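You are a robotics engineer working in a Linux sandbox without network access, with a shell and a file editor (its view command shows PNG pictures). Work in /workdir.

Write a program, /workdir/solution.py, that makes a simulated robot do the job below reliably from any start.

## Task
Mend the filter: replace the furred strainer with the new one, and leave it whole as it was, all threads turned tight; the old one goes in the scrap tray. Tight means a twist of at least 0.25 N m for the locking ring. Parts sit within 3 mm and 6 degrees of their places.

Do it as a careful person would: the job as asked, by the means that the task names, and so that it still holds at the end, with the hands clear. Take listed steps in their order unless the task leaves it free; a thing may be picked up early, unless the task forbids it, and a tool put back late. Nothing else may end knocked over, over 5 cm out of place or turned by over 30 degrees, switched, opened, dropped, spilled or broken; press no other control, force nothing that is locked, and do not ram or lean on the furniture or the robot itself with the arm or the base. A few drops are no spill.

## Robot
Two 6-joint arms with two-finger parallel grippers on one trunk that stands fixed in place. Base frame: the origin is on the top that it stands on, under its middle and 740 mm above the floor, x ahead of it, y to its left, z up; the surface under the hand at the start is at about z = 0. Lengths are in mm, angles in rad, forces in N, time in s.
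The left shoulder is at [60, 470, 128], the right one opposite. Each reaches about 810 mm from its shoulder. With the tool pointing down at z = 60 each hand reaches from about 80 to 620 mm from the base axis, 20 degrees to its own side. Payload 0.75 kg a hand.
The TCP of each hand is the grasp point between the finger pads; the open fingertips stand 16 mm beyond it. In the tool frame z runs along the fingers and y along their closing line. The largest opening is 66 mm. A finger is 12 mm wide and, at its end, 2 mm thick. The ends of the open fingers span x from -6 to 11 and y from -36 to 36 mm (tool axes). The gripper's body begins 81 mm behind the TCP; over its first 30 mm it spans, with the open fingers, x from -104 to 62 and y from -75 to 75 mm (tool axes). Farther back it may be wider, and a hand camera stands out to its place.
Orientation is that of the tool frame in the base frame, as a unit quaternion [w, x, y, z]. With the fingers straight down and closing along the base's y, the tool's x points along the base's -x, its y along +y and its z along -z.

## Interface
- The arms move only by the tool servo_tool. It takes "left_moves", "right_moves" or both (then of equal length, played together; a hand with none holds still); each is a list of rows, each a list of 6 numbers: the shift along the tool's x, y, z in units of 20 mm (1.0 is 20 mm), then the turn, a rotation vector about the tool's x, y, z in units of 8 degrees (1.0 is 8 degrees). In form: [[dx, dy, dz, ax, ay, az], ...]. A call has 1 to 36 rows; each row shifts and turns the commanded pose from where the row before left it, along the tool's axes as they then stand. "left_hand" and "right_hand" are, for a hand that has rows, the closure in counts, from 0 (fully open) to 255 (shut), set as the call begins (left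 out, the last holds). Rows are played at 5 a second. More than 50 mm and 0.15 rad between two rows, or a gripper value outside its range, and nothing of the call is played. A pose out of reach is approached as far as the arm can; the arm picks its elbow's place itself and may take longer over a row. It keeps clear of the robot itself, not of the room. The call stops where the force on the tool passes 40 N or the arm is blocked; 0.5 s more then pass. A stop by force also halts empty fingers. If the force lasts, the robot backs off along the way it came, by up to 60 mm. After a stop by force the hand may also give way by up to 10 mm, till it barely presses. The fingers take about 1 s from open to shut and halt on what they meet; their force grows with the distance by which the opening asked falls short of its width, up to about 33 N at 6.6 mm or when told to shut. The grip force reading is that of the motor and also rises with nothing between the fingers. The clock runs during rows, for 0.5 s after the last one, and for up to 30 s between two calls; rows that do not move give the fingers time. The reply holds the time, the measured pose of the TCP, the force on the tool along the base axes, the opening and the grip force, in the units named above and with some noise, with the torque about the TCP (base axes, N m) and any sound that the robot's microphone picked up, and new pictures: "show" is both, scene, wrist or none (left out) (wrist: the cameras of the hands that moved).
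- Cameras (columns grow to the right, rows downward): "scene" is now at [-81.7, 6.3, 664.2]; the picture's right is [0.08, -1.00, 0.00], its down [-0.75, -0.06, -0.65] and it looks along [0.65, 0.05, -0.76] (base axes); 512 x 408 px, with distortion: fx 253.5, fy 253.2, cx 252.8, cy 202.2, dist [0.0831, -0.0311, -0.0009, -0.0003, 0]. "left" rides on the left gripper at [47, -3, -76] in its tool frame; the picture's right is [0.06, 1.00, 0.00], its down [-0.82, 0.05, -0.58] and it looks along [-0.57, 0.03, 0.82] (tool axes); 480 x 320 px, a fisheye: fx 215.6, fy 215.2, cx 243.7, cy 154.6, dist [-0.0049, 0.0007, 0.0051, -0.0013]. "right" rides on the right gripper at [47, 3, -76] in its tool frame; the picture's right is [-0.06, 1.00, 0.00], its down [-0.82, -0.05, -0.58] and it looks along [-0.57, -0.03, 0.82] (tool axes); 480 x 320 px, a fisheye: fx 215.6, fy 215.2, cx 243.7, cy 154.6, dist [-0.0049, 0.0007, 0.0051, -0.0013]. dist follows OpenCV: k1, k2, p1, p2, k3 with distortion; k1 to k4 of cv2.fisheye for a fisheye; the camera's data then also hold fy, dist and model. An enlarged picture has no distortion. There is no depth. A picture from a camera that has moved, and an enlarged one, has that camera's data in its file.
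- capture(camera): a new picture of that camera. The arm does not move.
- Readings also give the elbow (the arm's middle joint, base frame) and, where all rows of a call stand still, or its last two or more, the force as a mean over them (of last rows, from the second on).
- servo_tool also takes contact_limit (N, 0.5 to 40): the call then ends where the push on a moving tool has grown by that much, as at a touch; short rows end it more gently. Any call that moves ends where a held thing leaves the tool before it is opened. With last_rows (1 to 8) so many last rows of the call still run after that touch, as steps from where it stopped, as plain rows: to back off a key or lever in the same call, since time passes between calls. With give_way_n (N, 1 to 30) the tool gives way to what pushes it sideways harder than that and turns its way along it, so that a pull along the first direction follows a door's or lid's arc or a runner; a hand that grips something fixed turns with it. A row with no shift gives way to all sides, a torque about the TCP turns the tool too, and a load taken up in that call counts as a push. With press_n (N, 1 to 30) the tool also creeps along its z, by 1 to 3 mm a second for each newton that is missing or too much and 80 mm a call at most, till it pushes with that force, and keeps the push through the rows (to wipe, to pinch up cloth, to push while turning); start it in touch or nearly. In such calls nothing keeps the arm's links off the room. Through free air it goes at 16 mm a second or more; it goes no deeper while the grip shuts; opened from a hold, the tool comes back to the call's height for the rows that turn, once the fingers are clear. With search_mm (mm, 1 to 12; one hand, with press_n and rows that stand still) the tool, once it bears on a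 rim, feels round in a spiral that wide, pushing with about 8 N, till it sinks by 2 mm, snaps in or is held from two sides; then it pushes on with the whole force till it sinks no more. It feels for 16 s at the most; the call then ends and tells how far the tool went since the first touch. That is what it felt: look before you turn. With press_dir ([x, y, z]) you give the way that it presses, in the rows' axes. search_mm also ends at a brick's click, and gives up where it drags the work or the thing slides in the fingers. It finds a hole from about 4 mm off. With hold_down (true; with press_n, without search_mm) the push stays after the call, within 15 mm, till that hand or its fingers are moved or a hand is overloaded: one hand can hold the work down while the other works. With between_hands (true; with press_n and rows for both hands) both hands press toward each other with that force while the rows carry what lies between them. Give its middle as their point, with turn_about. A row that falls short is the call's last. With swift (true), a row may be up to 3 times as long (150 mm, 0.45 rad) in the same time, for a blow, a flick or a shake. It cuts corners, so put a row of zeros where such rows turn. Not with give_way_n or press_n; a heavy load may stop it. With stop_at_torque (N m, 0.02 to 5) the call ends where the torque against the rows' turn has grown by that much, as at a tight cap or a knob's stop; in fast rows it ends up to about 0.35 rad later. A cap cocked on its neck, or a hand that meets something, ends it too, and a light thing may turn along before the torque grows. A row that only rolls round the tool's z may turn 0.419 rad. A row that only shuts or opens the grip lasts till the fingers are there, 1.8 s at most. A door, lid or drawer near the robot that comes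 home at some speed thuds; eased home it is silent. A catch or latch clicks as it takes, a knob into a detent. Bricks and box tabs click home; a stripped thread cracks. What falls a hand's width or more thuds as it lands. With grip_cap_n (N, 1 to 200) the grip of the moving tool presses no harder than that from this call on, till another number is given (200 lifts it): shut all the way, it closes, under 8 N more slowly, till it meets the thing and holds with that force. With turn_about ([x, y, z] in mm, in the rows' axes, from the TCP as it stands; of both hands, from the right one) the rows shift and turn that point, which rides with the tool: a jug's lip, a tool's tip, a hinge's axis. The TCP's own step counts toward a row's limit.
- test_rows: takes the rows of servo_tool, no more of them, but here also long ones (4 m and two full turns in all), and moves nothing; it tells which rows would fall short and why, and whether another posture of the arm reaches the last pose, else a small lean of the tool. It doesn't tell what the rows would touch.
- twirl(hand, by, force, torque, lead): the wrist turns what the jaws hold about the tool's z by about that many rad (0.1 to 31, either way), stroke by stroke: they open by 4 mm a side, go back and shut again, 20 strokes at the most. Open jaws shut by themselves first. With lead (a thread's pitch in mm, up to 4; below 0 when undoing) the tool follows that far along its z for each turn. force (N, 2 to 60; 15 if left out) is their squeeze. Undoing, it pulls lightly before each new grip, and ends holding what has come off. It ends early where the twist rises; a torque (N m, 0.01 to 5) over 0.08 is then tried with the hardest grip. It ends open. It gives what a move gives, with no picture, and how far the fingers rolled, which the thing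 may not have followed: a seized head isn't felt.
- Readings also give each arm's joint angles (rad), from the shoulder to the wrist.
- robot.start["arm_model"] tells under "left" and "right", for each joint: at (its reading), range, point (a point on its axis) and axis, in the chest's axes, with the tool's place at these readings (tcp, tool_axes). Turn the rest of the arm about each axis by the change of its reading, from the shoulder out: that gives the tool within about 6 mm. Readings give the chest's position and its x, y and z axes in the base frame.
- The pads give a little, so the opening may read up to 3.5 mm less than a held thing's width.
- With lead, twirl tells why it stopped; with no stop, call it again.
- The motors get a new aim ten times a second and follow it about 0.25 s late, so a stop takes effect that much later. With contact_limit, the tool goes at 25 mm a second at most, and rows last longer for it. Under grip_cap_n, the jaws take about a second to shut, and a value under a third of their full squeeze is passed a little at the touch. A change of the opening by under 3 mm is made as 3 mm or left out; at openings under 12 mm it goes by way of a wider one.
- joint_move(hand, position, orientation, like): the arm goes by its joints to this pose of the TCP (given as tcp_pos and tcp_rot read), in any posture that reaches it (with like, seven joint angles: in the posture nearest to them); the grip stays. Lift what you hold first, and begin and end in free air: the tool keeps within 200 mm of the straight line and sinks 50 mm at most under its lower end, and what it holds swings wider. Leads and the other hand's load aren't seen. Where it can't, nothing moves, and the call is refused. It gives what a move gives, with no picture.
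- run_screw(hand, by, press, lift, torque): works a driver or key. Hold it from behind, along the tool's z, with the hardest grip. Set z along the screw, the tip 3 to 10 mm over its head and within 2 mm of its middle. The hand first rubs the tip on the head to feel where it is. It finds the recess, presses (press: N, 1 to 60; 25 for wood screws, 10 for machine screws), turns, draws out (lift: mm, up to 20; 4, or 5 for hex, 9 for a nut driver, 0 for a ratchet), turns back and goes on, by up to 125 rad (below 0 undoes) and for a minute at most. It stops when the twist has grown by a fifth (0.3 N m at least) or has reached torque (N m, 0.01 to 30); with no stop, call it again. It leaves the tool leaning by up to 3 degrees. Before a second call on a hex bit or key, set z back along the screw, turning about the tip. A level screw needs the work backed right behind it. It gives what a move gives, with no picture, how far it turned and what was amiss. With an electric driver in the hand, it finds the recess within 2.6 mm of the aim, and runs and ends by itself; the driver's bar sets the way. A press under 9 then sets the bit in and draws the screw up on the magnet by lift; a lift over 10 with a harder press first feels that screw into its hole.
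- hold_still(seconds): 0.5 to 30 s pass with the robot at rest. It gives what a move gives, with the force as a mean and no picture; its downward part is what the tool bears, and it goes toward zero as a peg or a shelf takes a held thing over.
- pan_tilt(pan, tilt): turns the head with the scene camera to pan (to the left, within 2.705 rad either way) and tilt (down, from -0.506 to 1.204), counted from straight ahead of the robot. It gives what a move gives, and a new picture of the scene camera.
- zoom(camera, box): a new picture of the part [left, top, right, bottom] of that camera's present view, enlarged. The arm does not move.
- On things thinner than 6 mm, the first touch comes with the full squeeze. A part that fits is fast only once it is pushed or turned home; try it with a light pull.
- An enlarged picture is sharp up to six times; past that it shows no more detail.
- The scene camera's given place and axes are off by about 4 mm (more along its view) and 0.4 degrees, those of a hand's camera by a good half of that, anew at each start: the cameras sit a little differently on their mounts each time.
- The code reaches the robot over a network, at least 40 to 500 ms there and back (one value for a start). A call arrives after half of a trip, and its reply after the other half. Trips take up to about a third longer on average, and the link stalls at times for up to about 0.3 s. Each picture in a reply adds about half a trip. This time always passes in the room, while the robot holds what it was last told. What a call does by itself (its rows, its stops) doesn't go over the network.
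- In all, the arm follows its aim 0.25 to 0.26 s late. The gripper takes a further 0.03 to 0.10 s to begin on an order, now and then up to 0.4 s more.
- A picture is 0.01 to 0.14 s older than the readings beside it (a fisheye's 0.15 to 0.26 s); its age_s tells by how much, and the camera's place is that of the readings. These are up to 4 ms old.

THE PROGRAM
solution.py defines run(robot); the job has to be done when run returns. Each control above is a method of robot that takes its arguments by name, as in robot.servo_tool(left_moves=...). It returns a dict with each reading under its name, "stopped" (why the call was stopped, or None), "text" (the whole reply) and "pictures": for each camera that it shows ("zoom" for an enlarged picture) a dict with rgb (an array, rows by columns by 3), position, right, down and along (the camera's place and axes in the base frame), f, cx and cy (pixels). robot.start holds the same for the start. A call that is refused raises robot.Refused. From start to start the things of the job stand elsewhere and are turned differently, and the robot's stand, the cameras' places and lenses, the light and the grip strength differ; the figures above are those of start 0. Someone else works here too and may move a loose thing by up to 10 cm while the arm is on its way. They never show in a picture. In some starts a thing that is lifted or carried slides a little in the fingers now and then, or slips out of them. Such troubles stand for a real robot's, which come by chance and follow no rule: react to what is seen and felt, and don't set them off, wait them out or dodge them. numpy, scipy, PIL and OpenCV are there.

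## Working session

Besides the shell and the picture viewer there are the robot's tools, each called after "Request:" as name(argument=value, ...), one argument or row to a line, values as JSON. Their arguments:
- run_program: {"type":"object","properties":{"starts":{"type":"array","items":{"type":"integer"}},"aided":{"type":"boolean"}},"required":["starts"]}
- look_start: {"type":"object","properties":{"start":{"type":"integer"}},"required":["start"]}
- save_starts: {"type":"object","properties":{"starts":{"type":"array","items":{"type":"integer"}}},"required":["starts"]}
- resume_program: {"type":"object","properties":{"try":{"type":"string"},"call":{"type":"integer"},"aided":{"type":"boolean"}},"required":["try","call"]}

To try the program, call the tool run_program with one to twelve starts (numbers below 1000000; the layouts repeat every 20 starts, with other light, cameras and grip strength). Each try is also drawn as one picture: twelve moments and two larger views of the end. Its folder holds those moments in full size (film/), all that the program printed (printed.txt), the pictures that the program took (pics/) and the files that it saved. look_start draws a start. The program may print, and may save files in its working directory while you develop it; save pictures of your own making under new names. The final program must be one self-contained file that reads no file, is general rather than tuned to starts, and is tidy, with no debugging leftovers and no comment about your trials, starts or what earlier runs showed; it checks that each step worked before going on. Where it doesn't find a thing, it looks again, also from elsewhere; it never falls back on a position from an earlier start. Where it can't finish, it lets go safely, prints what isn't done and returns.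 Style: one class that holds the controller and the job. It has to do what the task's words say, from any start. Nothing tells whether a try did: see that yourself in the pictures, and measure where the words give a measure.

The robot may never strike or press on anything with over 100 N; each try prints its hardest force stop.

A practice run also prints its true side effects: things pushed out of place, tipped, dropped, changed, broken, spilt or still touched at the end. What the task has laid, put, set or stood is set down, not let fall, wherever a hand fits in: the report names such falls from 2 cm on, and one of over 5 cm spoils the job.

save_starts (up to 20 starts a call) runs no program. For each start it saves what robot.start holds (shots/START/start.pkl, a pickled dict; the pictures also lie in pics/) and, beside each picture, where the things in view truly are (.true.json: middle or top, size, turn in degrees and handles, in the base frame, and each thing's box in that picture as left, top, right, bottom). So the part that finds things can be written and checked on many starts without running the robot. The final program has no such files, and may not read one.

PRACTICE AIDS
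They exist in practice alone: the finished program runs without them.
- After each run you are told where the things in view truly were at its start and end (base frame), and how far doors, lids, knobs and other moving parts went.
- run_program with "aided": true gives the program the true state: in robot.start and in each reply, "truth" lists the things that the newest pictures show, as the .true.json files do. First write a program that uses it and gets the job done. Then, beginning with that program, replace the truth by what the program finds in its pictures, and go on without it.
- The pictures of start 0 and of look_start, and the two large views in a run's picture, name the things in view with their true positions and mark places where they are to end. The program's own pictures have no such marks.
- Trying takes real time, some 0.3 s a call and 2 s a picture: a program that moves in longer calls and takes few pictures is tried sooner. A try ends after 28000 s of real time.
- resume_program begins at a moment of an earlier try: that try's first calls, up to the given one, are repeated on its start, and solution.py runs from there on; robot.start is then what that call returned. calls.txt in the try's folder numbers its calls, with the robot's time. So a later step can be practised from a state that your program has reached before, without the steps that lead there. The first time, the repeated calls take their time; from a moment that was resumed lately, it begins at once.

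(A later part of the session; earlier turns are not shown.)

```bash
cd /workdir; ls; ls dev; sed -n 1,420p dev/main.py
```

```text
dev
pics
runs
shots
solution.py
start0
base.py
base2.py
build.sh
col.py
core.py
dbg.py
dbg2.py
e1.py
e10.py
e11.py
e12.py
e13.py
e2.py
e3.py
e4.py
e5.py
e6.py
e7.py
e8.py
e9.py
ex.py
fit0.py
kin.py
main.py
main_025.py
main_029.py
mont.py
mount.pkl
off.py
plot.py
t_find.py
t_load.py
t_sight.py
tint.py
vis0.py
x1.py
x2.py
x26.py
x27.py
x3.py
x31.py
"""Replaces the strainer of a water filter.

The filter is taken apart from the top (ring, bowl, cap, strainer) and built up again in the
leaflet's order. Things are found by fitting their outlines to pictures; the same fits keep the
arms calibrated against the filter's head. Lengths are in mm, angles in rad, forces in N.
"""
from collections import namedtuple
from functools import partial
from itertools import product

import cv2
import numpy as np
from scipy.ndimage import gaussian_filter1d
from scipy.spatial.transform import Rotation

HANDS = ("left", "right")
JOINTS = [0, 1, 3, 4, 5, 6]
UP = np.array([0.0, 0.0, 1.0])
POINTING_DOWN = np.diag([-1.0, 1.0, -1.0])
FRICTION_LAG = np.array([5.0, 12.0, 9.0, 2.0, 2.0, 2.0]) * 1e-3
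GRIP_POINT = np.array([3.0, 0.0, 11.0])
FINGER_EDGES = (((7.0, -0.16, 16.05), (-0.5, -0.22, 15.96), (0, -1, 0)),
                ((-3.0, 0.16, 12.3), (-18.6, 4.53, -30.0), (0, -1, 0)),
                ((12.3, 11.02, -5.0), (8.6, 2.64, 14.0), (1, 0, 0)))
FINGER_HULL = np.array([[-3, -1, 17], [10, -1, 17], [10, 4, 17], [-3, 4, 17],
                        [-27, 5, -50], [20, 5, -50], [22, 36, -50], [-27, 36, -50]], float)
WORKSPACE, TILE = np.array([[-60.0, -490.0], [500.0, 490.0]]), 140.0
SLOT = {"left": slice(0, 6), "right": slice(6, 12), "head": slice(12, 15)}
TRAVEL_HEIGHT = 190.0
ATTEMPTS = 10

# A shape is a list of upright pieces: cylinders (size is the radius) or boxes (half the sides).
# A piece without a tint only hides what lies behind it.
Piece = namedtuple("Piece", "tint size low high")
PLATE = [Piece("blue", (70, 55), 0, 10), Piece(None, 30, 10, 50)]
SCRAP_TRAY = [Piece("red", (80, 80), 0, 25)]
SEAT = [Piece("black", 16.8, 54.5, 57.5), Piece(None, 5.5, 58, 71)]
RING = [Piece("dark", 29.1, 0.5, 19)]
GLASS = [Piece("glass", 20, 10, 96.5)]
STUB = Piece(None, 8.5, 70, 78)
INSIDES = Piece(None, 21, 70, 152)

# grip: where it is held; width: the opening there; seat: its height on the head; entry: the
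# height from which it is guided by what is under it.
Part = namedtuple("Part", "shape top grip width seat entry")
PARTS = {"bowl": Part(RING + GLASS, 98, 58, 38.7, 54, 152),
         "cap": Part([Piece("blue", 13, 1.3, 13.7)], 15, 13, 24.7, 128, 136),
         "old strainer": Part([Piece("rust", 15, 0, 70), STUB], 78, 50, 28.5, 58, 71),
         "new strainer": Part([Piece("white", 15, 0, 70), STUB], 78, 50, 28.5, 58, 71)}
ORDER = ["new strainer", "cap", "bowl"]

RING_LEAN, RING_SWING, RING_GRIP, RING_WIDTH = 0.61, 0.9, 12.5, 56.7
RING_TIGHT, RING_FREE, RING_HANG, PITCH = 45.0, 51.0, 9.0, 2.0
RUNNING_TWIST, TWIST_AIM, TWIST_ENOUGH = 0.1, 0.42, 0.3

Fit = namedtuple("Fit", "pose change covariance share")
inverse = np.linalg.inv


def turn(vector):
    return cv2.Rodrigues(np.asarray(vector, float))[0]


def unit(v):
    return v / (np.linalg.norm(v, axis=-1, keepdims=True) + 1e-12)


def frame(position=(0, 0, 0), axes=np.eye(3)):
    pose = np.eye(4)
    pose[:3, :3], pose[:3, 3] = axes, position
    return pose


def moved(pose, points):
    return np.asarray(points, float) @ pose[:3, :3].T + pose[:3, 3]


def nudged(pose, change):
    """The pose shifted by change[:3] and turned by change[3:] in its own axes."""
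    return pose @ frame(change[:3], turn(change[3:]))


def gap(a, b):
    """Shift and turn, in outer axes, that lead from pose a to pose b."""
    return np.r_[b[:3, 3] - a[:3, 3], Rotation.from_matrix(b[:3, :3] @ a[:3, :3].T).as_rotvec()]


def tilt_of(pose):
    return np.arccos(np.clip(pose[2, 2], -1, 1))


def grip_frame(lean):
    """The upright frame between the fingertips of a leaning tool, in the tool's axes."""
    return frame(GRIP_POINT, (turn([0, -lean, 0]) @ POINTING_DOWN).T)


def variances(*deviations):
    return np.diag(np.square(deviations, dtype=float))


def camera_pose(picture):
    axes = np.array([picture["right"], picture["down"], picture["along"]], float).T
    return frame(picture["position"], Rotation.from_matrix(axes).as_matrix())


def project(picture, points):
    """Pixels of points that are given in the camera's axes."""
    x, y, z = np.moveaxis(points, -1, 0)
    k = picture.get("dist")
    if picture.get("model") == "fisheye":
        r = np.hypot(x, y) + 1e-9
        t = np.minimum(np.arctan2(r, z), 1.5)
        g = t * np.polyval([k[3], k[2], k[1], k[0], 1], t * t) / r
        a, b = x * g, y * g
    else:
        a, b = x / np.maximum(z, 1.0), y / np.maximum(z, 1.0)
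        if k is not None:
            g = np.polyval([k[4], k[1], k[0], 1], np.minimum(a * a + b * b, 2.5))
            a, b = a * g, b * g
    return np.stack([a * picture["f"] + picture["cx"], b * picture.get("fy", picture["f"]) + picture["cy"]], -1)


def in_view(picture, pixels, margin=0):
    return ((pixels >= margin) & (pixels <= np.array(picture["rgb"].shape[1::-1]) - 1 - margin)).all(-1)


def sample(image, pixels):
    return cv2.remap(image, pixels.astype(np.float32), None, cv2.INTER_LINEAR, borderMode=cv2.BORDER_REPLICATE)


def log_colours(picture):
    return np.log(cv2.GaussianBlur(picture["rgb"].astype(np.float32), (0, 0), 0.7) + 20)


def tinted(picture, tint):
    """An image of two layers: one in which things of that tint stand out, and the brightness."""
    if tint not in picture:
        r, g, b = np.moveaxis(log_colours(picture), 2, 0)
        light = (r + g + b) / 3
        layer = {"blue": lambda: np.maximum(b - (g + r) / 2, -0.1),
                 "glass": lambda: np.clip(b - r, -0.1, 0.3) - 0.3 * light,
                 "red": lambda: np.maximum(r - g, 0.2),
                 "rust": lambda: np.clip(r - g, -0.1, 0.35) + np.clip(g - b, 0.1, 0.35),
                 "white": lambda: 0.5 * np.minimum(np.minimum(r, g), b) - np.clip(r - b + 0.05, 0, 0.4),
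                 "dark": lambda: -0.4 * light - np.clip(2 * g - r - b, -0.05, 0.2) - 0.5 * np.clip(b - r - 0.1, 0, 0.4),
                 "black": lambda: -0.5 * light}[tint]()
        picture[tint] = np.dstack([layer, picture["rgb"].mean(2, np.float32) + 20])
    return picture[tint]


def raised(shape, height):
    return [piece._replace(low=piece.low + height, high=piece.high + height) for piece in shape]


def hull_points(shape, margin=0.0):
    points = []
    for piece in shape:
        if np.isscalar(piece.size):
            angle = np.arange(12) * np.pi / 6
            rim = np.c_[np.cos(angle), np.sin(angle)] * (piece.size + margin)
        else:
            rim = np.array([[1, 1], [1, -1], [-1, -1], [-1, 1]]) * np.add(piece.size, margin)
        points += [np.c_[rim, np.full(len(rim), z)] for z in (piece.low, piece.high)]
    return np.concatenate(points)


def box_outline(piece, eye, n=20, rounding=2.0):
    """Rows of (point, tangent, outward normal) along the silhouette of a flat box."""
    sides = []
    for axis, sign in ((0, 1), (0, -1), (1, 1), (1, -1)):
        out, along = sign * np.eye(3)[axis], np.eye(3)[1 - axis]
        near = eye @ out > piece.size[axis]
        line = out * (piece.size[axis] - rounding) + UP * (piece.low + rounding if near else piece.high - rounding)
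        line = line + np.linspace(-1, 1, n)[:, None] * along * (piece.size[1 - axis] - 8)
        normal = unit(np.cross(along, line - eye))
        normal *= np.sign(normal @ (out - UP if near else out + UP))[:, None]
        sides.append(np.stack([line + rounding * normal, np.tile(along, (n, 1)), normal], 1))
    return np.concatenate(sides)


def cylinder_outline(piece, eye, n=14):
    """Rows of (point, tangent, outward normal) along the silhouette of a cylinder."""
    toward = np.arctan2(eye[1], eye[0])
    half = np.arccos(min(1.0, piece.size / np.hypot(eye[0], eye[1])))
    spread = np.linspace(-0.93, 0.93, n)
    near, far = toward + half * spread, toward + np.pi + (np.pi - half) * spread
    heights = (piece.low + piece.high + spread * (piece.high - piece.low)) / 2
    strokes = [(near if eye[2] > piece.low else far, piece.low, True), (far if eye[2] > piece.high else near, piece.high, True),
               (np.full(n, toward - half), heights, False), (np.full(n, toward + half), heights, False)]
    rows = []
    for angle, z, is_rim in strokes:
        out = np.c_[np.cos(angle), np.sin(angle), np.zeros(n)]
        rows.append(np.stack([out * piece.size + np.outer(z, UP), np.cross(UP, out) if is_rim else out * 0 + UP, out], 1))
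    return np.concatenate(rows)


def hidden(piece, eye, points):
    """Which points the cylinder hides from the eye."""
    ray = points - eye
    rise = np.where(np.abs(ray[:, 2]) < 1e-9, 1e-9, ray[:, 2])
    a, b = np.sort(np.clip([(piece.low + 0.1 - eye[2]) / rise, (piece.high - 0.1 - eye[2]) / rise], 0, 1), axis=0)
    t = np.clip(-(ray[:, :2] @ eye[:2]) / ((ray[:, :2] ** 2).sum(1) + 1e-9), a, b)
    return (b > a) & (np.linalg.norm(eye[:2] + t[:, None] * ray[:, :2], axis=1) < piece.size + 0.5)


def outline(shape, eye):
    """The visible silhouette of a shape, as a list of (tint, rows)."""
    solid = [piece for piece in shape if np.isscalar(piece.size) and piece.tint != "glass"]
    strokes = []
    for piece in shape:
        if piece.tint:
            rows = (cylinder_outline if np.isscalar(piece.size) else box_outline)(piece, eye)
            for other in solid:
                if other is not piece:
                    rows = rows[~hidden(other, eye, rows[:, 0])]
            strokes.append((piece.tint, rows))
    return strokes


def find_edges(image, pixels, normals, reach):
    """How far along its normal from each pixel the tint falls off, and how steeply.

    The image holds tint and brightness; weighting by the latter keeps an edge from drifting to its darker side.
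    """
    steps = np.arange(-reach - 3, reach + 3.01, 0.5)
    line = pixels[:, None] + steps[:, None] * normals[:, None]
    across = (normals[:, ::-1] * [-1, 1])[:, None]
    profile = np.mean([sample(image, line + side * across) for side in (-2, -1, 0, 1, 2)], axis=0)
    fall = -2 * gaussian_filter1d(profile[..., 0], 2.0, axis=1, order=1)
    contrast = fall * profile[..., 1]
    each = np.arange(len(pixels))
    rough = 6 + (fall[:, 6:-6] / (1 + (steps[6:-6] / reach) ** 2)).argmax(1)
    best = rough - 3 + contrast[each[:, None], rough[:, None] + np.arange(-3, 4)].argmax(1)
    a, b, c = (contrast[each, best + i] for i in (-1, 0, 1))
    return steps[best] + 0.25 * np.clip((a - c) / np.minimum(a - 2 * b + c, -1e-6), -1, 1), fall[each, rough]


def fit_outline(picture, pose, strokes_for, prior, reaches, blocked=None, change=np.zeros(6)):
    """Fit a thing's pose in the camera's axes, searching ever nearer to its outline.

    Returns the change of the pose, its covariance and the share of the outline that was found.
    """
    information, share = inverse(prior), 0.0
    for reach in reaches:
        now = nudged(pose, change)
        found, wanted = [np.zeros((0, 8))], 0
        for tint, rows in strokes_for(inverse(now)[:3, 3]):
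            at, ahead, out = (project(picture, moved(now, rows[:, 0] + 0.1 * d)) for d in (0, rows[:, 1], rows[:, 2]))
            normal = unit(ahead - at)[:, ::-1] * [-1, 1]
            normal *= np.sign(((out - at) * normal).sum(1))[:, None]
            keep = in_view(picture, at, 4)
            if blocked is not None:
                keep[keep] = ~blocked[at[keep, 1].astype(int), at[keep, 0].astype(int)]
            if not keep.any():
                continue
            grain = moved(now, rows[keep, 0])[:, 2] / picture["f"]
            shift, fall = find_edges(tinted(picture, tint), at[keep], normal[keep], max(4, round(reach / np.median(grain))))
            edges = np.c_[rows[keep, 0], normal[keep], at[keep] + shift[:, None] * normal[keep], grain]
            found.append(edges[fall > 0.008])
            wanted += keep.sum()
        found = np.concatenate(found)
        if len(found) < 10:
            return np.zeros(6), prior, 0.0

        def misses(y):
            offset = project(picture, moved(nudged(pose, y), found[:, :3])) - found[:, 5:7]
            return (offset * found[:, 3:5]).sum(1) * found[:, 7]

        tolerance = np.maximum(0.3, 0.6 * found[:, 7])
        for width in (1.0, 0.5, 0.25, 0.25, 0.25):
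            miss = misses(change)
            slope = np.array([misses(change + 1e-4 * e) - miss for e in np.eye(6)]).T / 1e-4
            weight = 1 / (1 + (miss / np.maximum(tolerance, width * reach)) ** 2) ** 2 / (2 * tolerance) ** 2
            covariance = inverse(information + slope.T @ (slope * weight[:, None]))
            change = change - covariance @ (information @ change + slope.T @ (weight * miss))
        share = (np.abs(misses(change)) < 2.5 * tolerance).sum() / wanted
    picture.setdefault("marks", []).append((project(picture, moved(nudged(pose, change), found[:, :3])), found[:, 5:7], share))  # DEBUG
    return change, covariance, share


def scan(picture, camera, pose, shape, span):
    """Slide a shape over the table. Returns how well its outline stands out at best, and that pose."""
    step = 4.0 if np.isscalar(shape[0].size) else 10.0
    line = np.arange(-span, span + 1, step)
    shifts, scores = np.stack(np.meshgrid(line, line, 0), -1).reshape(-1, 1, 3), []
    for tint, rows in outline(shape, moved(inverse(pose), camera[:3, 3])):
        inner, outer = (project(picture, moved(inverse(camera), moved(pose, rows[::2, 0] + side * rows[::2, 2]) + shifts))
                        for side in (-step, step))
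        if len(rows):
            contrast = (sample(tinted(picture, tint), inner) - sample(tinted(picture, tint), outer))[..., 0]
            scores.append(np.tanh(contrast / 0.15) * (in_view(picture, inner) & in_view(picture, outer)))
    score = np.concatenate(scores, 1).mean(1)
    return score.max(), frame(shifts[score.argmax(), 0]) @ pose


def carrying_height(name):
    return max(PARTS[name].entry + 20, 120)


def excess(twists):
    """The twists read so far, less that of the freely running ring, which includes the arm's friction."""
    twists = np.array([RUNNING_TWIST] * 5 + twists)
    return twists - np.median(twists)


def at_stop(twists):
    last = excess(twists)
    return (last[-2] > 0.27 and last[-1] > TWIST_AIM) or last[-5:].min() > 0.2


class FilterChange:
    """The controller of both arms and the job. A step that goes wrong raises RuntimeError."""

    def __init__(self, robot):
        self.robot = robot
        self.reading = start = robot.start
        self.lens = dict(start["pictures"])
        self.belief = np.zeros(15)
        self.spread = variances(*[0.03, 0.03, 0.03, 0.04, 0.04, 0.04] * 2, 0, 0, 0)
        self.arm, self.mount, self.guide, self.held, self.as_gripped = {}, {}, {}, {}, {}
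        self.aim, self.way, self.lag, self.doubt = {}, {}, {}, {}
        chest = frame(start["chest position"], np.array(start["chest axes"]).T)
        for hand in HANDS:
            model = start["arm_model"][hand]
            axes = Rotation.from_matrix(np.array(model["tool_axes"]).T).as_matrix()
            self.arm[hand] = dict(at=np.array(model["at"])[JOINTS], range=np.array(model["range"])[JOINTS],
                                  point=moved(chest, np.array(model["point"])[JOINTS]),
                                  axis=unit(np.array(model["axis"])[JOINTS] @ chest[:3, :3].T),
                                  tool=chest @ frame(model["tcp"], axes))
            self.mount[hand] = inverse(self.read_pose(hand)) @ camera_pose(self.lens[hand])
            self.guide[hand], self.held[hand] = grip_frame(0), None
            self.aim[hand], self.way[hand] = self.joints(hand), np.zeros(6)
            self.lag[hand] = np.c_[np.zeros(6), FRICTION_LAG]
            self.doubt[hand] = np.array([variances(5e-3, 0.3 * lag) for lag in FRICTION_LAG])
        self.stack = ["old strainer", "cap", "bowl"]
        self.ring_height, self.tight = RING_TIGHT, False
        self.places, self.table = {}, None
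        self.registered, self.active = set(), None

    # ---- kinematics ----

    def forward(self, hand, q):
        """The tool's pose at these joint angles, and its derivatives by them."""
        arm, pose, points, axes = self.arm[hand], np.eye(4), [], []
        for point, axis, angle in zip(arm["point"], arm["axis"], q - arm["at"]):
            points.append(moved(pose, point))
            axes.append(pose[:3, :3] @ axis)
            step = turn(axis * angle)
            pose = pose @ frame(point - step @ point, step)
        pose = pose @ arm["tool"]
        return pose, np.r_[np.cross(axes, pose[:3, 3] - points).T, np.transpose(axes)]

    def backward(self, hand, goal, q):
        """Joint angles near q that give the pose."""
        weight = np.array([1, 1, 1, 200, 200, 200.0])
        for _ in range(60):
            pose, jacobian = self.forward(hand, q)
            miss, jacobian = gap(pose, goal) * weight, jacobian * weight[:, None]
            size = np.linalg.norm(miss)
            if size < 0.01:
                break
            step = np.linalg.solve(jacobian.T @ jacobian + np.eye(6) * (1 + size), jacobian.T @ miss)
            q = np.clip(q + step * min(1, 0.4 / np.abs(step).max()), *self.arm[hand]["range"].T)
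        if size > 2:
            raise RuntimeError("the %s arm cannot reach %s" % (hand, goal[:3, 3].round()))
        return q

    def read_pose(self, hand):
        w, x, y, z = self.reading[hand + "_tcp_rot"]
        return frame(self.reading[hand + "_tcp_pos"], Rotation.from_quat([x, y, z, w]).as_matrix())

    def joints(self, hand):
        """The calibrated joint angles; the finer reading of the TCP makes up for their rounding."""
        q = np.array(self.reading[hand + "_joint angles"])[JOINTS]
        pose, jacobian = self.forward(hand, q)
        jacobian, miss = jacobian[:3], self.read_pose(hand)[:3, 3] - pose[:3, 3]
        return q + jacobian.T @ np.linalg.solve(jacobian @ jacobian.T + np.eye(3) * 5e3, miss) + self.belief[SLOT[hand]]

    def pose(self, hand):
        return self.forward(hand, self.joints(hand))[0]

    def point(self, hand):
        """Where the guided point is: between the fingertips, or at the foot of the held part."""
        return (self.pose(hand) @ self.guide[hand])[:3, 3]

    def force(self, hand):
        return np.array(self.reading[hand + "_contact_force"])

    def outward(self, hand, place):
        return np.asarray(place)[..., :2] - self.arm[hand]["point"][0, :2]

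    def station(self, hand, place, swing=0.0):
        """The tool's pose that has the guided frame upright at the place, facing away from the shoulder."""
        x, y = self.outward(hand, place)
        return frame(place, turn(UP * (np.arctan2(y, x) + swing))) @ inverse(self.guide[hand])

    def nearest_hand(self, *places):
        return min(HANDS, key=lambda hand: max(np.linalg.norm(self.outward(hand, place)) for place in places))

    def lean_for(self, hand, height, *places):
        """The least lean with which the arm reaches over the places without stretching."""
        distance = max(np.linalg.norm(self.outward(hand, place)) for place in places)
        leans = np.arange(0.35, 0.9, 0.03)
        span = np.hypot(distance - 211 * np.sin(leans), height + 211 * np.cos(leans) - self.arm[hand]["point"][1, 2])
        return leans[np.maximum(span, 560).argmin()]

    # ---- motion ----

    def call(self, name, **arguments):
        reply = getattr(self.robot, name)(**arguments)
        if "left_tcp_pos" in reply:
            self.reading = reply
        return reply

    def rows_to(self, hand, aims):
        rows, q = [], self.aim[hand]
        pose = self.forward(hand, q)[0]
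        for aim in aims:
            span = gap(pose, self.forward(hand, aim)[0])
            n = 1 + int(max(np.linalg.norm(span[:3]) / 40, np.linalg.norm(span[3:]) / 0.13, np.abs(aim - q).max() / 0.2))
```

```bash
cd /workdir; sed -n 420,800p dev/main.py
```

```text
            n = 1 + int(max(np.linalg.norm(span[:3]) / 40, np.linalg.norm(span[3:]) / 0.13, np.abs(aim - q).max() / 0.2))
            for i in range(1, n + 1):
                last, pose = pose, self.forward(hand, q + (aim - q) * i / n)[0]
                step = gap(np.eye(4), inverse(last) @ pose)
                rows.append(np.r_[step[:3] / 20, step[3:] / np.radians(8)].tolist())
            q = aim
        self.aim[hand] = q
        return rows

    def send(self, hand, rows, **options):
        """Play the rows. Returns why they were stopped, if they were."""
        for i in range(0, len(rows), 36):
            stopped = self.call("servo_tool", **{hand + "_moves": rows[i:i + 36]}, **options)["stopped"]
            if stopped:
                self.aim[hand] = self.joints(hand) - self.belief[SLOT[hand]]
                self.way[hand] = np.zeros(6)
                self.doubt[hand][:, 0, 0] += 1e-2 ** 2
                return stopped
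        return None

    def follow(self, hand, path, free=True, **options):
        """Lead the joints through the path, aiming ahead of each by what its friction holds back."""
        lag, offset, begin = self.lag[hand], self.belief[SLOT[hand]], self.joints(hand)
        q, aim, aims, driven = begin, self.aim[hand], [], np.zeros(6, bool)
        for goal in path:
            going = np.abs(goal - q) > 5e-4
            self.way[hand] = np.where(going, np.sign(goal - q), self.way[hand])
            q = np.where(going, goal, q)
            aim = np.where(going, q - offset + lag[:, 0] + self.way[hand] * lag[:, 1], aim)
            aims.append(aim)
            driven |= going
        stopped = self.send(hand, self.rows_to(hand, aims), **options)
        if stopped and not options:
            raise RuntimeError("the %s arm was stopped: %s" % (hand, stopped))
        if free and not stopped:
            self.learn_lag(hand, driven, np.abs(q - begin)[:5].max())
        return stopped

    def learn_lag(self, hand, driven, distance):
        """A Kalman step on each driven joint's sag and friction, from how far it trails its aim."""
        lag, trail = self.lag[hand], self.aim[hand] - self.joints(hand) + self.belief[SLOT[hand]]
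        drift = 1e-3 + 0.02 * distance
        for j in np.flatnonzero(driven):
            doubt = self.doubt[hand][j] + variances(drift, 30 * drift * FRICTION_LAG[j])
            h = np.array([1, self.way[hand][j]])
            gain = doubt @ h / (h @ doubt @ h + (1e-3 + 0.1 * FRICTION_LAG[j]) ** 2)
            lag[j] += gain * (trail[j] - h @ lag[j])
            lag[j, 1] = np.clip(lag[j, 1], 0.3 * FRICTION_LAG[j], 2.0 * FRICTION_LAG[j])
            self.doubt[hand][j] = doubt - np.outer(gain, h @ doubt)

    def go(self, hand, *goals, step=25.0, **options):
        """Move the tool along straight lines through the poses."""
        q, path = self.joints(hand), []
        pose = self.forward(hand, q)[0]
        for goal in goals:
            span = gap(pose, goal)
            n = 1 + int(max(np.linalg.norm(span[:3]) / step, np.linalg.norm(span[3:]) / 0.1))
            for t in np.arange(1, n + 1) / n:
                q = self.backward(hand, frame(pose[:3, 3] + t * span[:3], turn(t * span[3:]) @ pose[:3, :3]), q)
                path.append(q)
            pose = goal
        return self.follow(hand, path, **options)

    def travel(self, hand, place, height=TRAVEL_HEIGHT):
        """Go to the place from above, crossing the table no lower than the height."""
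        here = self.point(hand)
        height = max(height, place[2])
        rise = [frame(UP * (height - here[2])) @ self.pose(hand)] if here[2] < height - 8 else []
        across = np.linspace(np.r_[here[:2], max(height, here[2])], np.r_[place[:2], height],
                             2 + int(np.linalg.norm(place[:2] - here[:2]) / 74))[1:]
        down = [place] if height > place[2] else []
        self.go(hand, *rise, *(self.station(hand, p) for p in [*across, *down]))

    def settle(self, hand, place, within, swing=0.0):
        """Bring the guided point to rest at the place."""
        goal = self.station(hand, place, swing)
        for _ in range(8):
            q, miss = self.joints(hand), place - self.point(hand)
            pose, jacobian = self.forward(hand, q)
            lean = np.linalg.norm(gap(pose, goal)[3:])
            if np.linalg.norm(miss * [1, 1, 0.35]) < within and lean < 0.02:
                break
            if np.linalg.norm(self.force(hand)) > 22:
                raise RuntimeError("something is in the way of the %s hand" % hand)
            if lean < 0.015:
                lever = jacobian[:3, :3] + np.cross(jacobian[3:, :3].T, self.point(hand) - pose[:3, 3]).T
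                q[:3] += lever.T @ np.linalg.solve(lever @ lever.T + np.eye(3) * 300, miss)
                self.follow(hand, [q])
            else:
                self.go(hand, goal)
        self.debug("settle", _, place - self.point(hand))  # DEBUG

    def lower(self, hand, place, step=2.5):
        """Go down toward the place, step by step, until something bears the hand. Returns the height."""
        free_force = self.force(hand)[2]
        for z in np.arange(self.point(hand)[2] - step, place[2] - step / 2, -step):
            self.go(hand, self.station(hand, np.r_[place[:2], z]))
            force = self.force(hand)
            self.debug("lower", z, self.point(hand) - np.r_[place[:2], z], force)  # DEBUG
            if force[2] > max(free_force, 1.0) + 4.5 or np.linalg.norm(force) > 22:
                break
            free_force += 0.3 * min(force[2] - free_force, 1.0)
        return self.point(hand)[2]

    def relax(self, hand):
        """Aim where the joints are, so that the hand neither presses nor springs back."""
        self.way[hand] = np.zeros(6)
        self.send(hand, self.rows_to(hand, [self.joints(hand) - self.belief[SLOT[hand]] + self.lag[hand][:, 0]]))

    def jaws(self, hand, shut):
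        self.send(hand, [[0.0] * 6], **{hand + "_hand": 255 if shut else 0})
        return self.reading[hand + "_opening"]

    def release(self, hand):
        self.relax(hand)
        self.jaws(hand, False)
        self.held[hand] = None
        self.guide[hand] = frame(GRIP_POINT, self.guide[hand][:3, :3])

    def rest(self, hand):
        """Take the hand out of the way, to its own side."""
        x, y, _ = self.arm[hand]["point"][0]
        name = self.held[hand]
        if not name:
            self.guide[hand] = grip_frame(0.35)
        height = carrying_height(name) if name else TRAVEL_HEIGHT
        self.travel(hand, np.array([x + 256, y - 45 * np.sign(y), height if name else 240]), height)

    def withdraw(self, hand):
        """Leave off whatever the hand was doing; it keeps a part that it still holds."""
        name = self.held[hand]
        if name and abs(self.jaws(hand, True) - PARTS[name].width) < 4:
            self.inspect_load(hand)
        else:
            self.release(hand)
        self.rest(hand)

    def make_room(self, hand):
        if self.active not in (None, hand):
            self.rest(self.active)
        self.active = hand

    def use(self, hand):
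        """Make room for this hand at the filter, and calibrate it there the first time."""
        self.make_room(hand)
        if hand not in self.registered:
            for lean in (0.0, 0.2, -0.2):
                self.go(hand, self.pose(hand) @ self.guide[hand] @ inverse(grip_frame(lean)))
                self.guide[hand] = grip_frame(lean)
                if self.calibrate_mount(hand):
                    break
            self.guide[hand] = grip_frame(0.35)
            self.view_head(hand, 100, 210)
            self.view_head(hand, 60, 170)
            self.registered.add(hand)

    # ---- vision ----

    def head(self, z=0.0):
        return np.r_[self.belief[SLOT["head"]][:2], z]

    def camera(self, name):
        return camera_pose(self.lens[name]) if name == "scene" else self.pose(name) @ self.mount[name]

    def enlarge(self, camera, points):
        """An enlarged picture of points that are given in the camera's axes."""
        lens = self.lens[camera]
        size = np.array(lens["rgb"].shape[1::-1])
        pixels = project(lens, points)
        low = np.clip(pixels.min(0) - 6, 0, size - 30)
        high = np.clip(pixels.max(0) + 6, low + 30, size)
        return self.call("zoom", camera=camera, box=[int(v) for v in (*low, *high)])["pictures"]["zoom"]

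    def blocked(self, hand, picture, by_load):
        """Where the fingers, and on request what they hold, cover the hand's picture."""
        half = [0, self.reading[hand + "_opening"] / 2, 0]
        hulls = [(FINGER_HULL + half) * [1, side, 1] for side in (1, -1)]
        if by_load and self.held[hand]:
            hulls += [moved(self.guide[hand], hull_points([piece], 1.5)) for piece in self.shape(self.held[hand])]
        mask = np.zeros(picture["rgb"].shape[:2], np.uint8)
        for hull in hulls:
            pixels = project(picture, moved(inverse(self.mount[hand]), hull))
            cv2.fillConvexPoly(mask, cv2.convexHull(np.clip(pixels, -5e3, 5e3).astype(np.int32)), 1)
        return mask > 0

    def shape(self, name, fitted=False):
        """A part's shape as it is now: the ring rides on the thread, hangs on the bowl or lies around it."""
        if name == "bowl" and fitted:
            return raised(RING, self.ring_height - PARTS[name].seat) + GLASS
        if name == "bowl" and name in self.held.values():
            return raised(RING, -RING_HANG) + GLASS
        return PARTS[name].shape

    def filter_shape(self):
        if "bowl" in self.stack:
            return PLATE + raised(RING, self.ring_height) + [INSIDES]
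        return PLATE + ([piece for name in self.stack for piece in raised(PARTS[name].shape, PARTS[name].seat)] or SEAT)

    def sight(self, camera, guesses, shape, prior, search=0.0, is_load=False):
        """Fit a shape that is expected at one of these poses, or within the search from it."""
        eye = self.camera(camera)
        hull = hull_points([piece for piece in shape if piece.tint], search + 4)
        picture = self.enlarge(camera, np.concatenate([moved(inverse(eye) @ guess, hull) for guess in guesses]))
        blocked = self.blocked(camera, picture, not is_load) if camera in HANDS else None
        reaches = (5, 3, 1.5, 1) if np.isscalar(shape[0].size) and not is_load else (14, 8, 5, 3, 1.5, 1)
        best = None
        for guess, span in product(guesses, (0, search) if search else (0,)):
            start = gap(np.eye(4), inverse(guess) @ scan(picture, eye, guess, shape, span)[1])
            change, covariance, share = fit_outline(picture, inverse(eye) @ guess, partial(outline, shape), prior, reaches, blocked, start)
            if best is None or share > best.share + 0.05:
                best = Fit(nudged(guess, change), change, covariance, share)
            if best.share > 0.96:
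                break
        self.debug_fit(camera, shape, best, picture)  # DEBUG
        return best

    def calibrate_mount(self, hand):
        """Find where the hand's camera sits, from the edges of the fingers."""
        half = [0, self.reading[hand + "_opening"] / 2, 0]
        rows = np.concatenate([np.stack(np.broadcast_arrays(np.linspace(a, b, 14) + half, unit(b - a), out), 1)
                               for a, b, out in np.array(FINGER_EDGES)])
        rows = np.r_[rows, rows * [1, -1, 1]]
        seen = inverse(self.mount[hand])
        picture = self.enlarge(hand, moved(seen, np.r_[rows[:, 0] + 4, rows[:, 0] - 4]))
        change, _, share = fit_outline(picture, seen, lambda eye: [("black", rows)],
                                       variances(4, 4, 4, 0.003, 0.003, 0.003), (8, 4, 2, 1, 1))
        self.debug("mount", hand, change * [1, 1, 1, 57, 57, 57], share, picture=picture)  # DEBUG
        if share > 0.6:
            self.mount[hand] = inverse(nudged(seen, change))
        return share > 0.6

    def unsettle_head(self, shift, yaw):
        self.spread[SLOT["head"], SLOT["head"]] += variances(shift, shift, yaw)

    def look(self, hand):
        """Correct the arm's joint offsets and the head's pose from a picture of the filter."""
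        shape = self.filter_shape()
        self.spread[SLOT[hand], SLOT[hand]] += np.eye(6) * 2e-3 ** 2
        for search in (0 if hand in self.registered else 60, 40):
            head = frame(self.head(), turn(UP * self.belief[-1]))
            tool, jacobian = self.forward(hand, self.joints(hand))
            jacobian[:3] += np.cross(jacobian[3:].T, head[:3, 3] - tool[:3, 3]).T
            slope = np.zeros((6, 15))
            slope[:, SLOT[hand]] = -jacobian
            slope[[0, 1, 5], SLOT["head"]] = np.eye(3)
            slope = np.kron(np.eye(2), head[:3, :3].T) @ slope
            prior = slope @ self.spread @ slope.T + variances(0.3, 0.3, 0.3, 1e-3, 1e-3, 1e-3)
            _, change, covariance, share = self.sight(hand, [head], shape, prior, search)
            self.debug("  surprise", change @ inverse(prior) @ change)  # DEBUG
            if share > 0.65 and change @ inverse(prior) @ change < 40:
                gain = self.spread @ slope.T @ inverse(prior)
                self.belief += gain @ change
                self.spread -= gain @ (prior - covariance) @ gain.T
                self.debug_head(hand)  # DEBUG
                return
            self.unsettle_head(20, 0.15)
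            self.spread[SLOT[hand], SLOT[hand]] += np.eye(6) * 8e-3 ** 2
        raise RuntimeError("the filter is not where it was")

    def view_head(self, hand, back, height):
        """Look at the filter from a little way off."""
        place = self.head(height) - back * np.r_[unit(self.outward(hand, self.head())), 0]
        self.travel(hand, place, height)
        self.look(hand)

    def inspect(self, hand, name, search=0.0):
        """Measure where a part stands on the table or a tray."""
        guess = frame(np.r_[self.places[name][:2], 2])
        fit = self.sight(hand, [guess], self.shape(name), variances(15, 15, 4, 0.01, 0.01, 1e-3), search)
        if fit.share < 0.55:
            raise RuntimeError("the %s is not where it was" % name)
        self.places[name] = fit.pose[:3, 3]
        self.debug_part(name, fit.pose)  # DEBUG

    def inspect_load(self, hand):
        """Measure how the part sits in the fingers: it may have slid down or swung between them."""
        name, tool = self.held[hand], self.pose(hand)
        hold = moved(inverse(self.as_gripped[hand]), GRIP_POINT)
        guesses = [tool @ self.as_gripped[hand] @ frame(hold, turn([0, swing, 0])) @ frame(-hold - UP * slide)
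                   for swing in (0, -0.25, 0.25) for slide in np.arange(0, max(PARTS[name].top - hold[2], 0) + 6, 8)]
        lever = np.eye(6)
        lever[0, 4], lever[1, 3] = -hold[2], hold[2]
        fit = self.sight(hand, guesses, self.shape(name), lever @ variances(1.5, 0.5, 3, 0.02, 0.06, 1e-3) @ lever.T, is_load=True)
        if fit.share > 0.5:
            self.guide[hand] = inverse(tool) @ fit.pose
        self.debug_part(name, self.pose(hand) @ self.guide[hand])  # DEBUG

    def is_seated(self, camera, name, head):
        """Whether the part is seen to sit squarely in its place on the head."""
        fit = self.sight(camera, [head @ frame(UP * PARTS[name].seat)], self.shape(name, True), variances(1, 1, 4, 0.03, 0.03, 1e-3))
        self.debug_part(name, fit.pose)  # DEBUG
        return fit.share > 0.55 and abs(fit.change[2]) < 4 and np.linalg.norm(fit.change[3:]) < 0.1

    def overview(self, camera):
        return self.call("capture", camera=camera)["pictures"][camera]

    def find(self, camera, shape):
        """Search all that the camera sees of the table. Returns the thing's pose, or None."""
        picture, eye = self.overview(camera), self.camera(camera)
        yaws = [0.0] if np.isscalar(shape[0].size) else np.arange(0, np.pi, 0.2)
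        tiles = product(*(np.arange(low + TILE / 2, high, TILE) for low, high in WORKSPACE.T), yaws)
        found = [scan(picture, eye, frame([x, y, 0], turn(UP * yaw)), shape, TILE / 2) for x, y, yaw in tiles]
        for _, guess in sorted(found, key=lambda hit: -hit[0])[:3]:
            fit = self.sight(camera, [guess], shape, variances(15, 15, 4, 0.007, 0.007, 0.2))
            if fit.share > 0.6:
                return fit.pose
        return None

    def locate(self, name, shape):
        """Find a thing with the scene camera or, failing that, with a hand's camera from above."""
        pose = self.find("scene", shape)
        for hand, x in product(HANDS, (150, 280)):
            if pose is None and not self.held[hand]:
                self.make_room(hand)
                self.guide[hand] = grip_frame(0.1)
                self.travel(hand, np.array([x, 0.55 * self.arm[hand]["point"][0, 1], 240]))
                pose = self.find(hand, shape)
                self.rest(hand)
        if pose is None:
            raise RuntimeError("the %s is not to be seen" % name)
        self.debug_part(name, pose)  # DEBUG
        return pose

    def free_spot(self, hand):
        """A place on the bare table where the hand can stand a part, and later fetch the others."""
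        cells = np.stack(np.meshgrid(*(np.arange(low, high + 60, 5.0) for low, high in WORKSPACE.T)), -1)
        pixels = project(self.table, moved(inverse(self.camera("scene")), np.dstack([cells, cells[..., 0] * 0])))
        colours = cv2.blur(sample(log_colours(self.table), pixels), (3, 3))
        colours -= np.median(colours, axis=(0, 1))
        light = colours.mean(2, keepdims=True)
        bare = (np.abs(colours - light).max(2) < 0.05) & (np.abs(light[..., 0]) < 0.6) & in_view(self.table, pixels)
        room = 5 * cv2.distanceTransform(np.pad(bare, 1).astype(np.uint8), cv2.DIST_L2, 5)[1:-1, 1:-1]
        way, reach = unit(self.outward(hand, cells)), np.linalg.norm(self.outward(hand, cells), axis=2)
        apart = np.min([np.linalg.norm(cells - place[:2] + shift, axis=2) for place in (self.head(), *self.places.values())
                        for shift in (0, -50 * way, 50 * unit(self.outward(hand, place)))], axis=0)
        from_mast = np.linalg.norm(cells - np.maximum((cells * way).sum(2, keepdims=True), 0) * way, axis=2)
        margin = np.min([room - 45, apart - 115, from_mast - 130, reach - 260, 540 - reach, 415 - cells[..., 0], cells[..., 0] - 30], axis=0)
        score = np.minimum(margin, 18) - 0.03 * np.linalg.norm(cells - self.head()[:2], axis=2)
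        best = np.unravel_index(score.argmax(), score.shape)
        self.debug("spot", hand, cells[best], margin[best], picture=dict(rgb=np.dstack([bare * 120, (margin > 0) * 255, (score > score.max() - .01) * 255]).astype(np.uint8)))  # DEBUG
        if room[best] < 35:
            raise RuntimeError("there is no room on the table")
        return np.r_[cells[best], 0]

    # ---- the ring ----

    def ring_place(self):
        return self.head(self.ring_height + RING_GRIP)

    def swing(self, hand, start, end, step=0.095, **options):
        """Carry the hand round the filter's axis; a gripped ring rises or sinks along its thread."""
        climb = 0 if options.get("free", True) else PITCH / (2 * np.pi)
        angles = np.linspace(start, end, 2 + int(abs(end - start) / step))[1:]
        heights = np.clip(self.ring_height + climb * (angles - start), RING_TIGHT, RING_FREE)
        self.ring_height = heights[-1]
        return self.go(hand, *(self.station(hand, self.head(z + RING_GRIP), a) for z, a in zip(heights, angles)), **options)

    def swing_range(self, hand):
        """The swings between which the wrist keeps clear of the camera's mast."""
        angles = np.linspace(-RING_SWING, RING_SWING, 19)
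        wrists = np.array([moved(self.station(hand, self.ring_place(), a), -200 * UP) for a in angles])
        angles = angles[(np.linalg.norm(wrists[:, :2], axis=1) > 135) | (np.abs(angles) < 0.35)]
        return angles[0], angles[-1]

    def reach_for_ring(self, hand):
        """Straddle the bowl, calibrate over the whole swing and come down to the ring."""
        self.use(hand)
        self.guide[hand] = grip_frame(RING_LEAN)
        self.view_head(hand, 50, 170)
        self.go(hand, self.station(hand, self.head(140)), self.station(hand, self.head(95)))
        low, high = self.swing_range(hand)
        for start, end in ((0, low), (low, high), (high, 0)):
            self.go(hand, *(self.station(hand, self.head(95), a) for a in np.linspace(start, end, 7)[1:]))
            self.look(hand)
        self.settle(hand, self.head(85), 1.5)
        self.go(hand, self.station(hand, self.ring_place()), step=8)
        return low, high

    def grip_ring(self, hand, start, end):
        """Swing the open fingers to the start of a stroke and shut them on the ring."""
        self.swing(hand, start, end)
```

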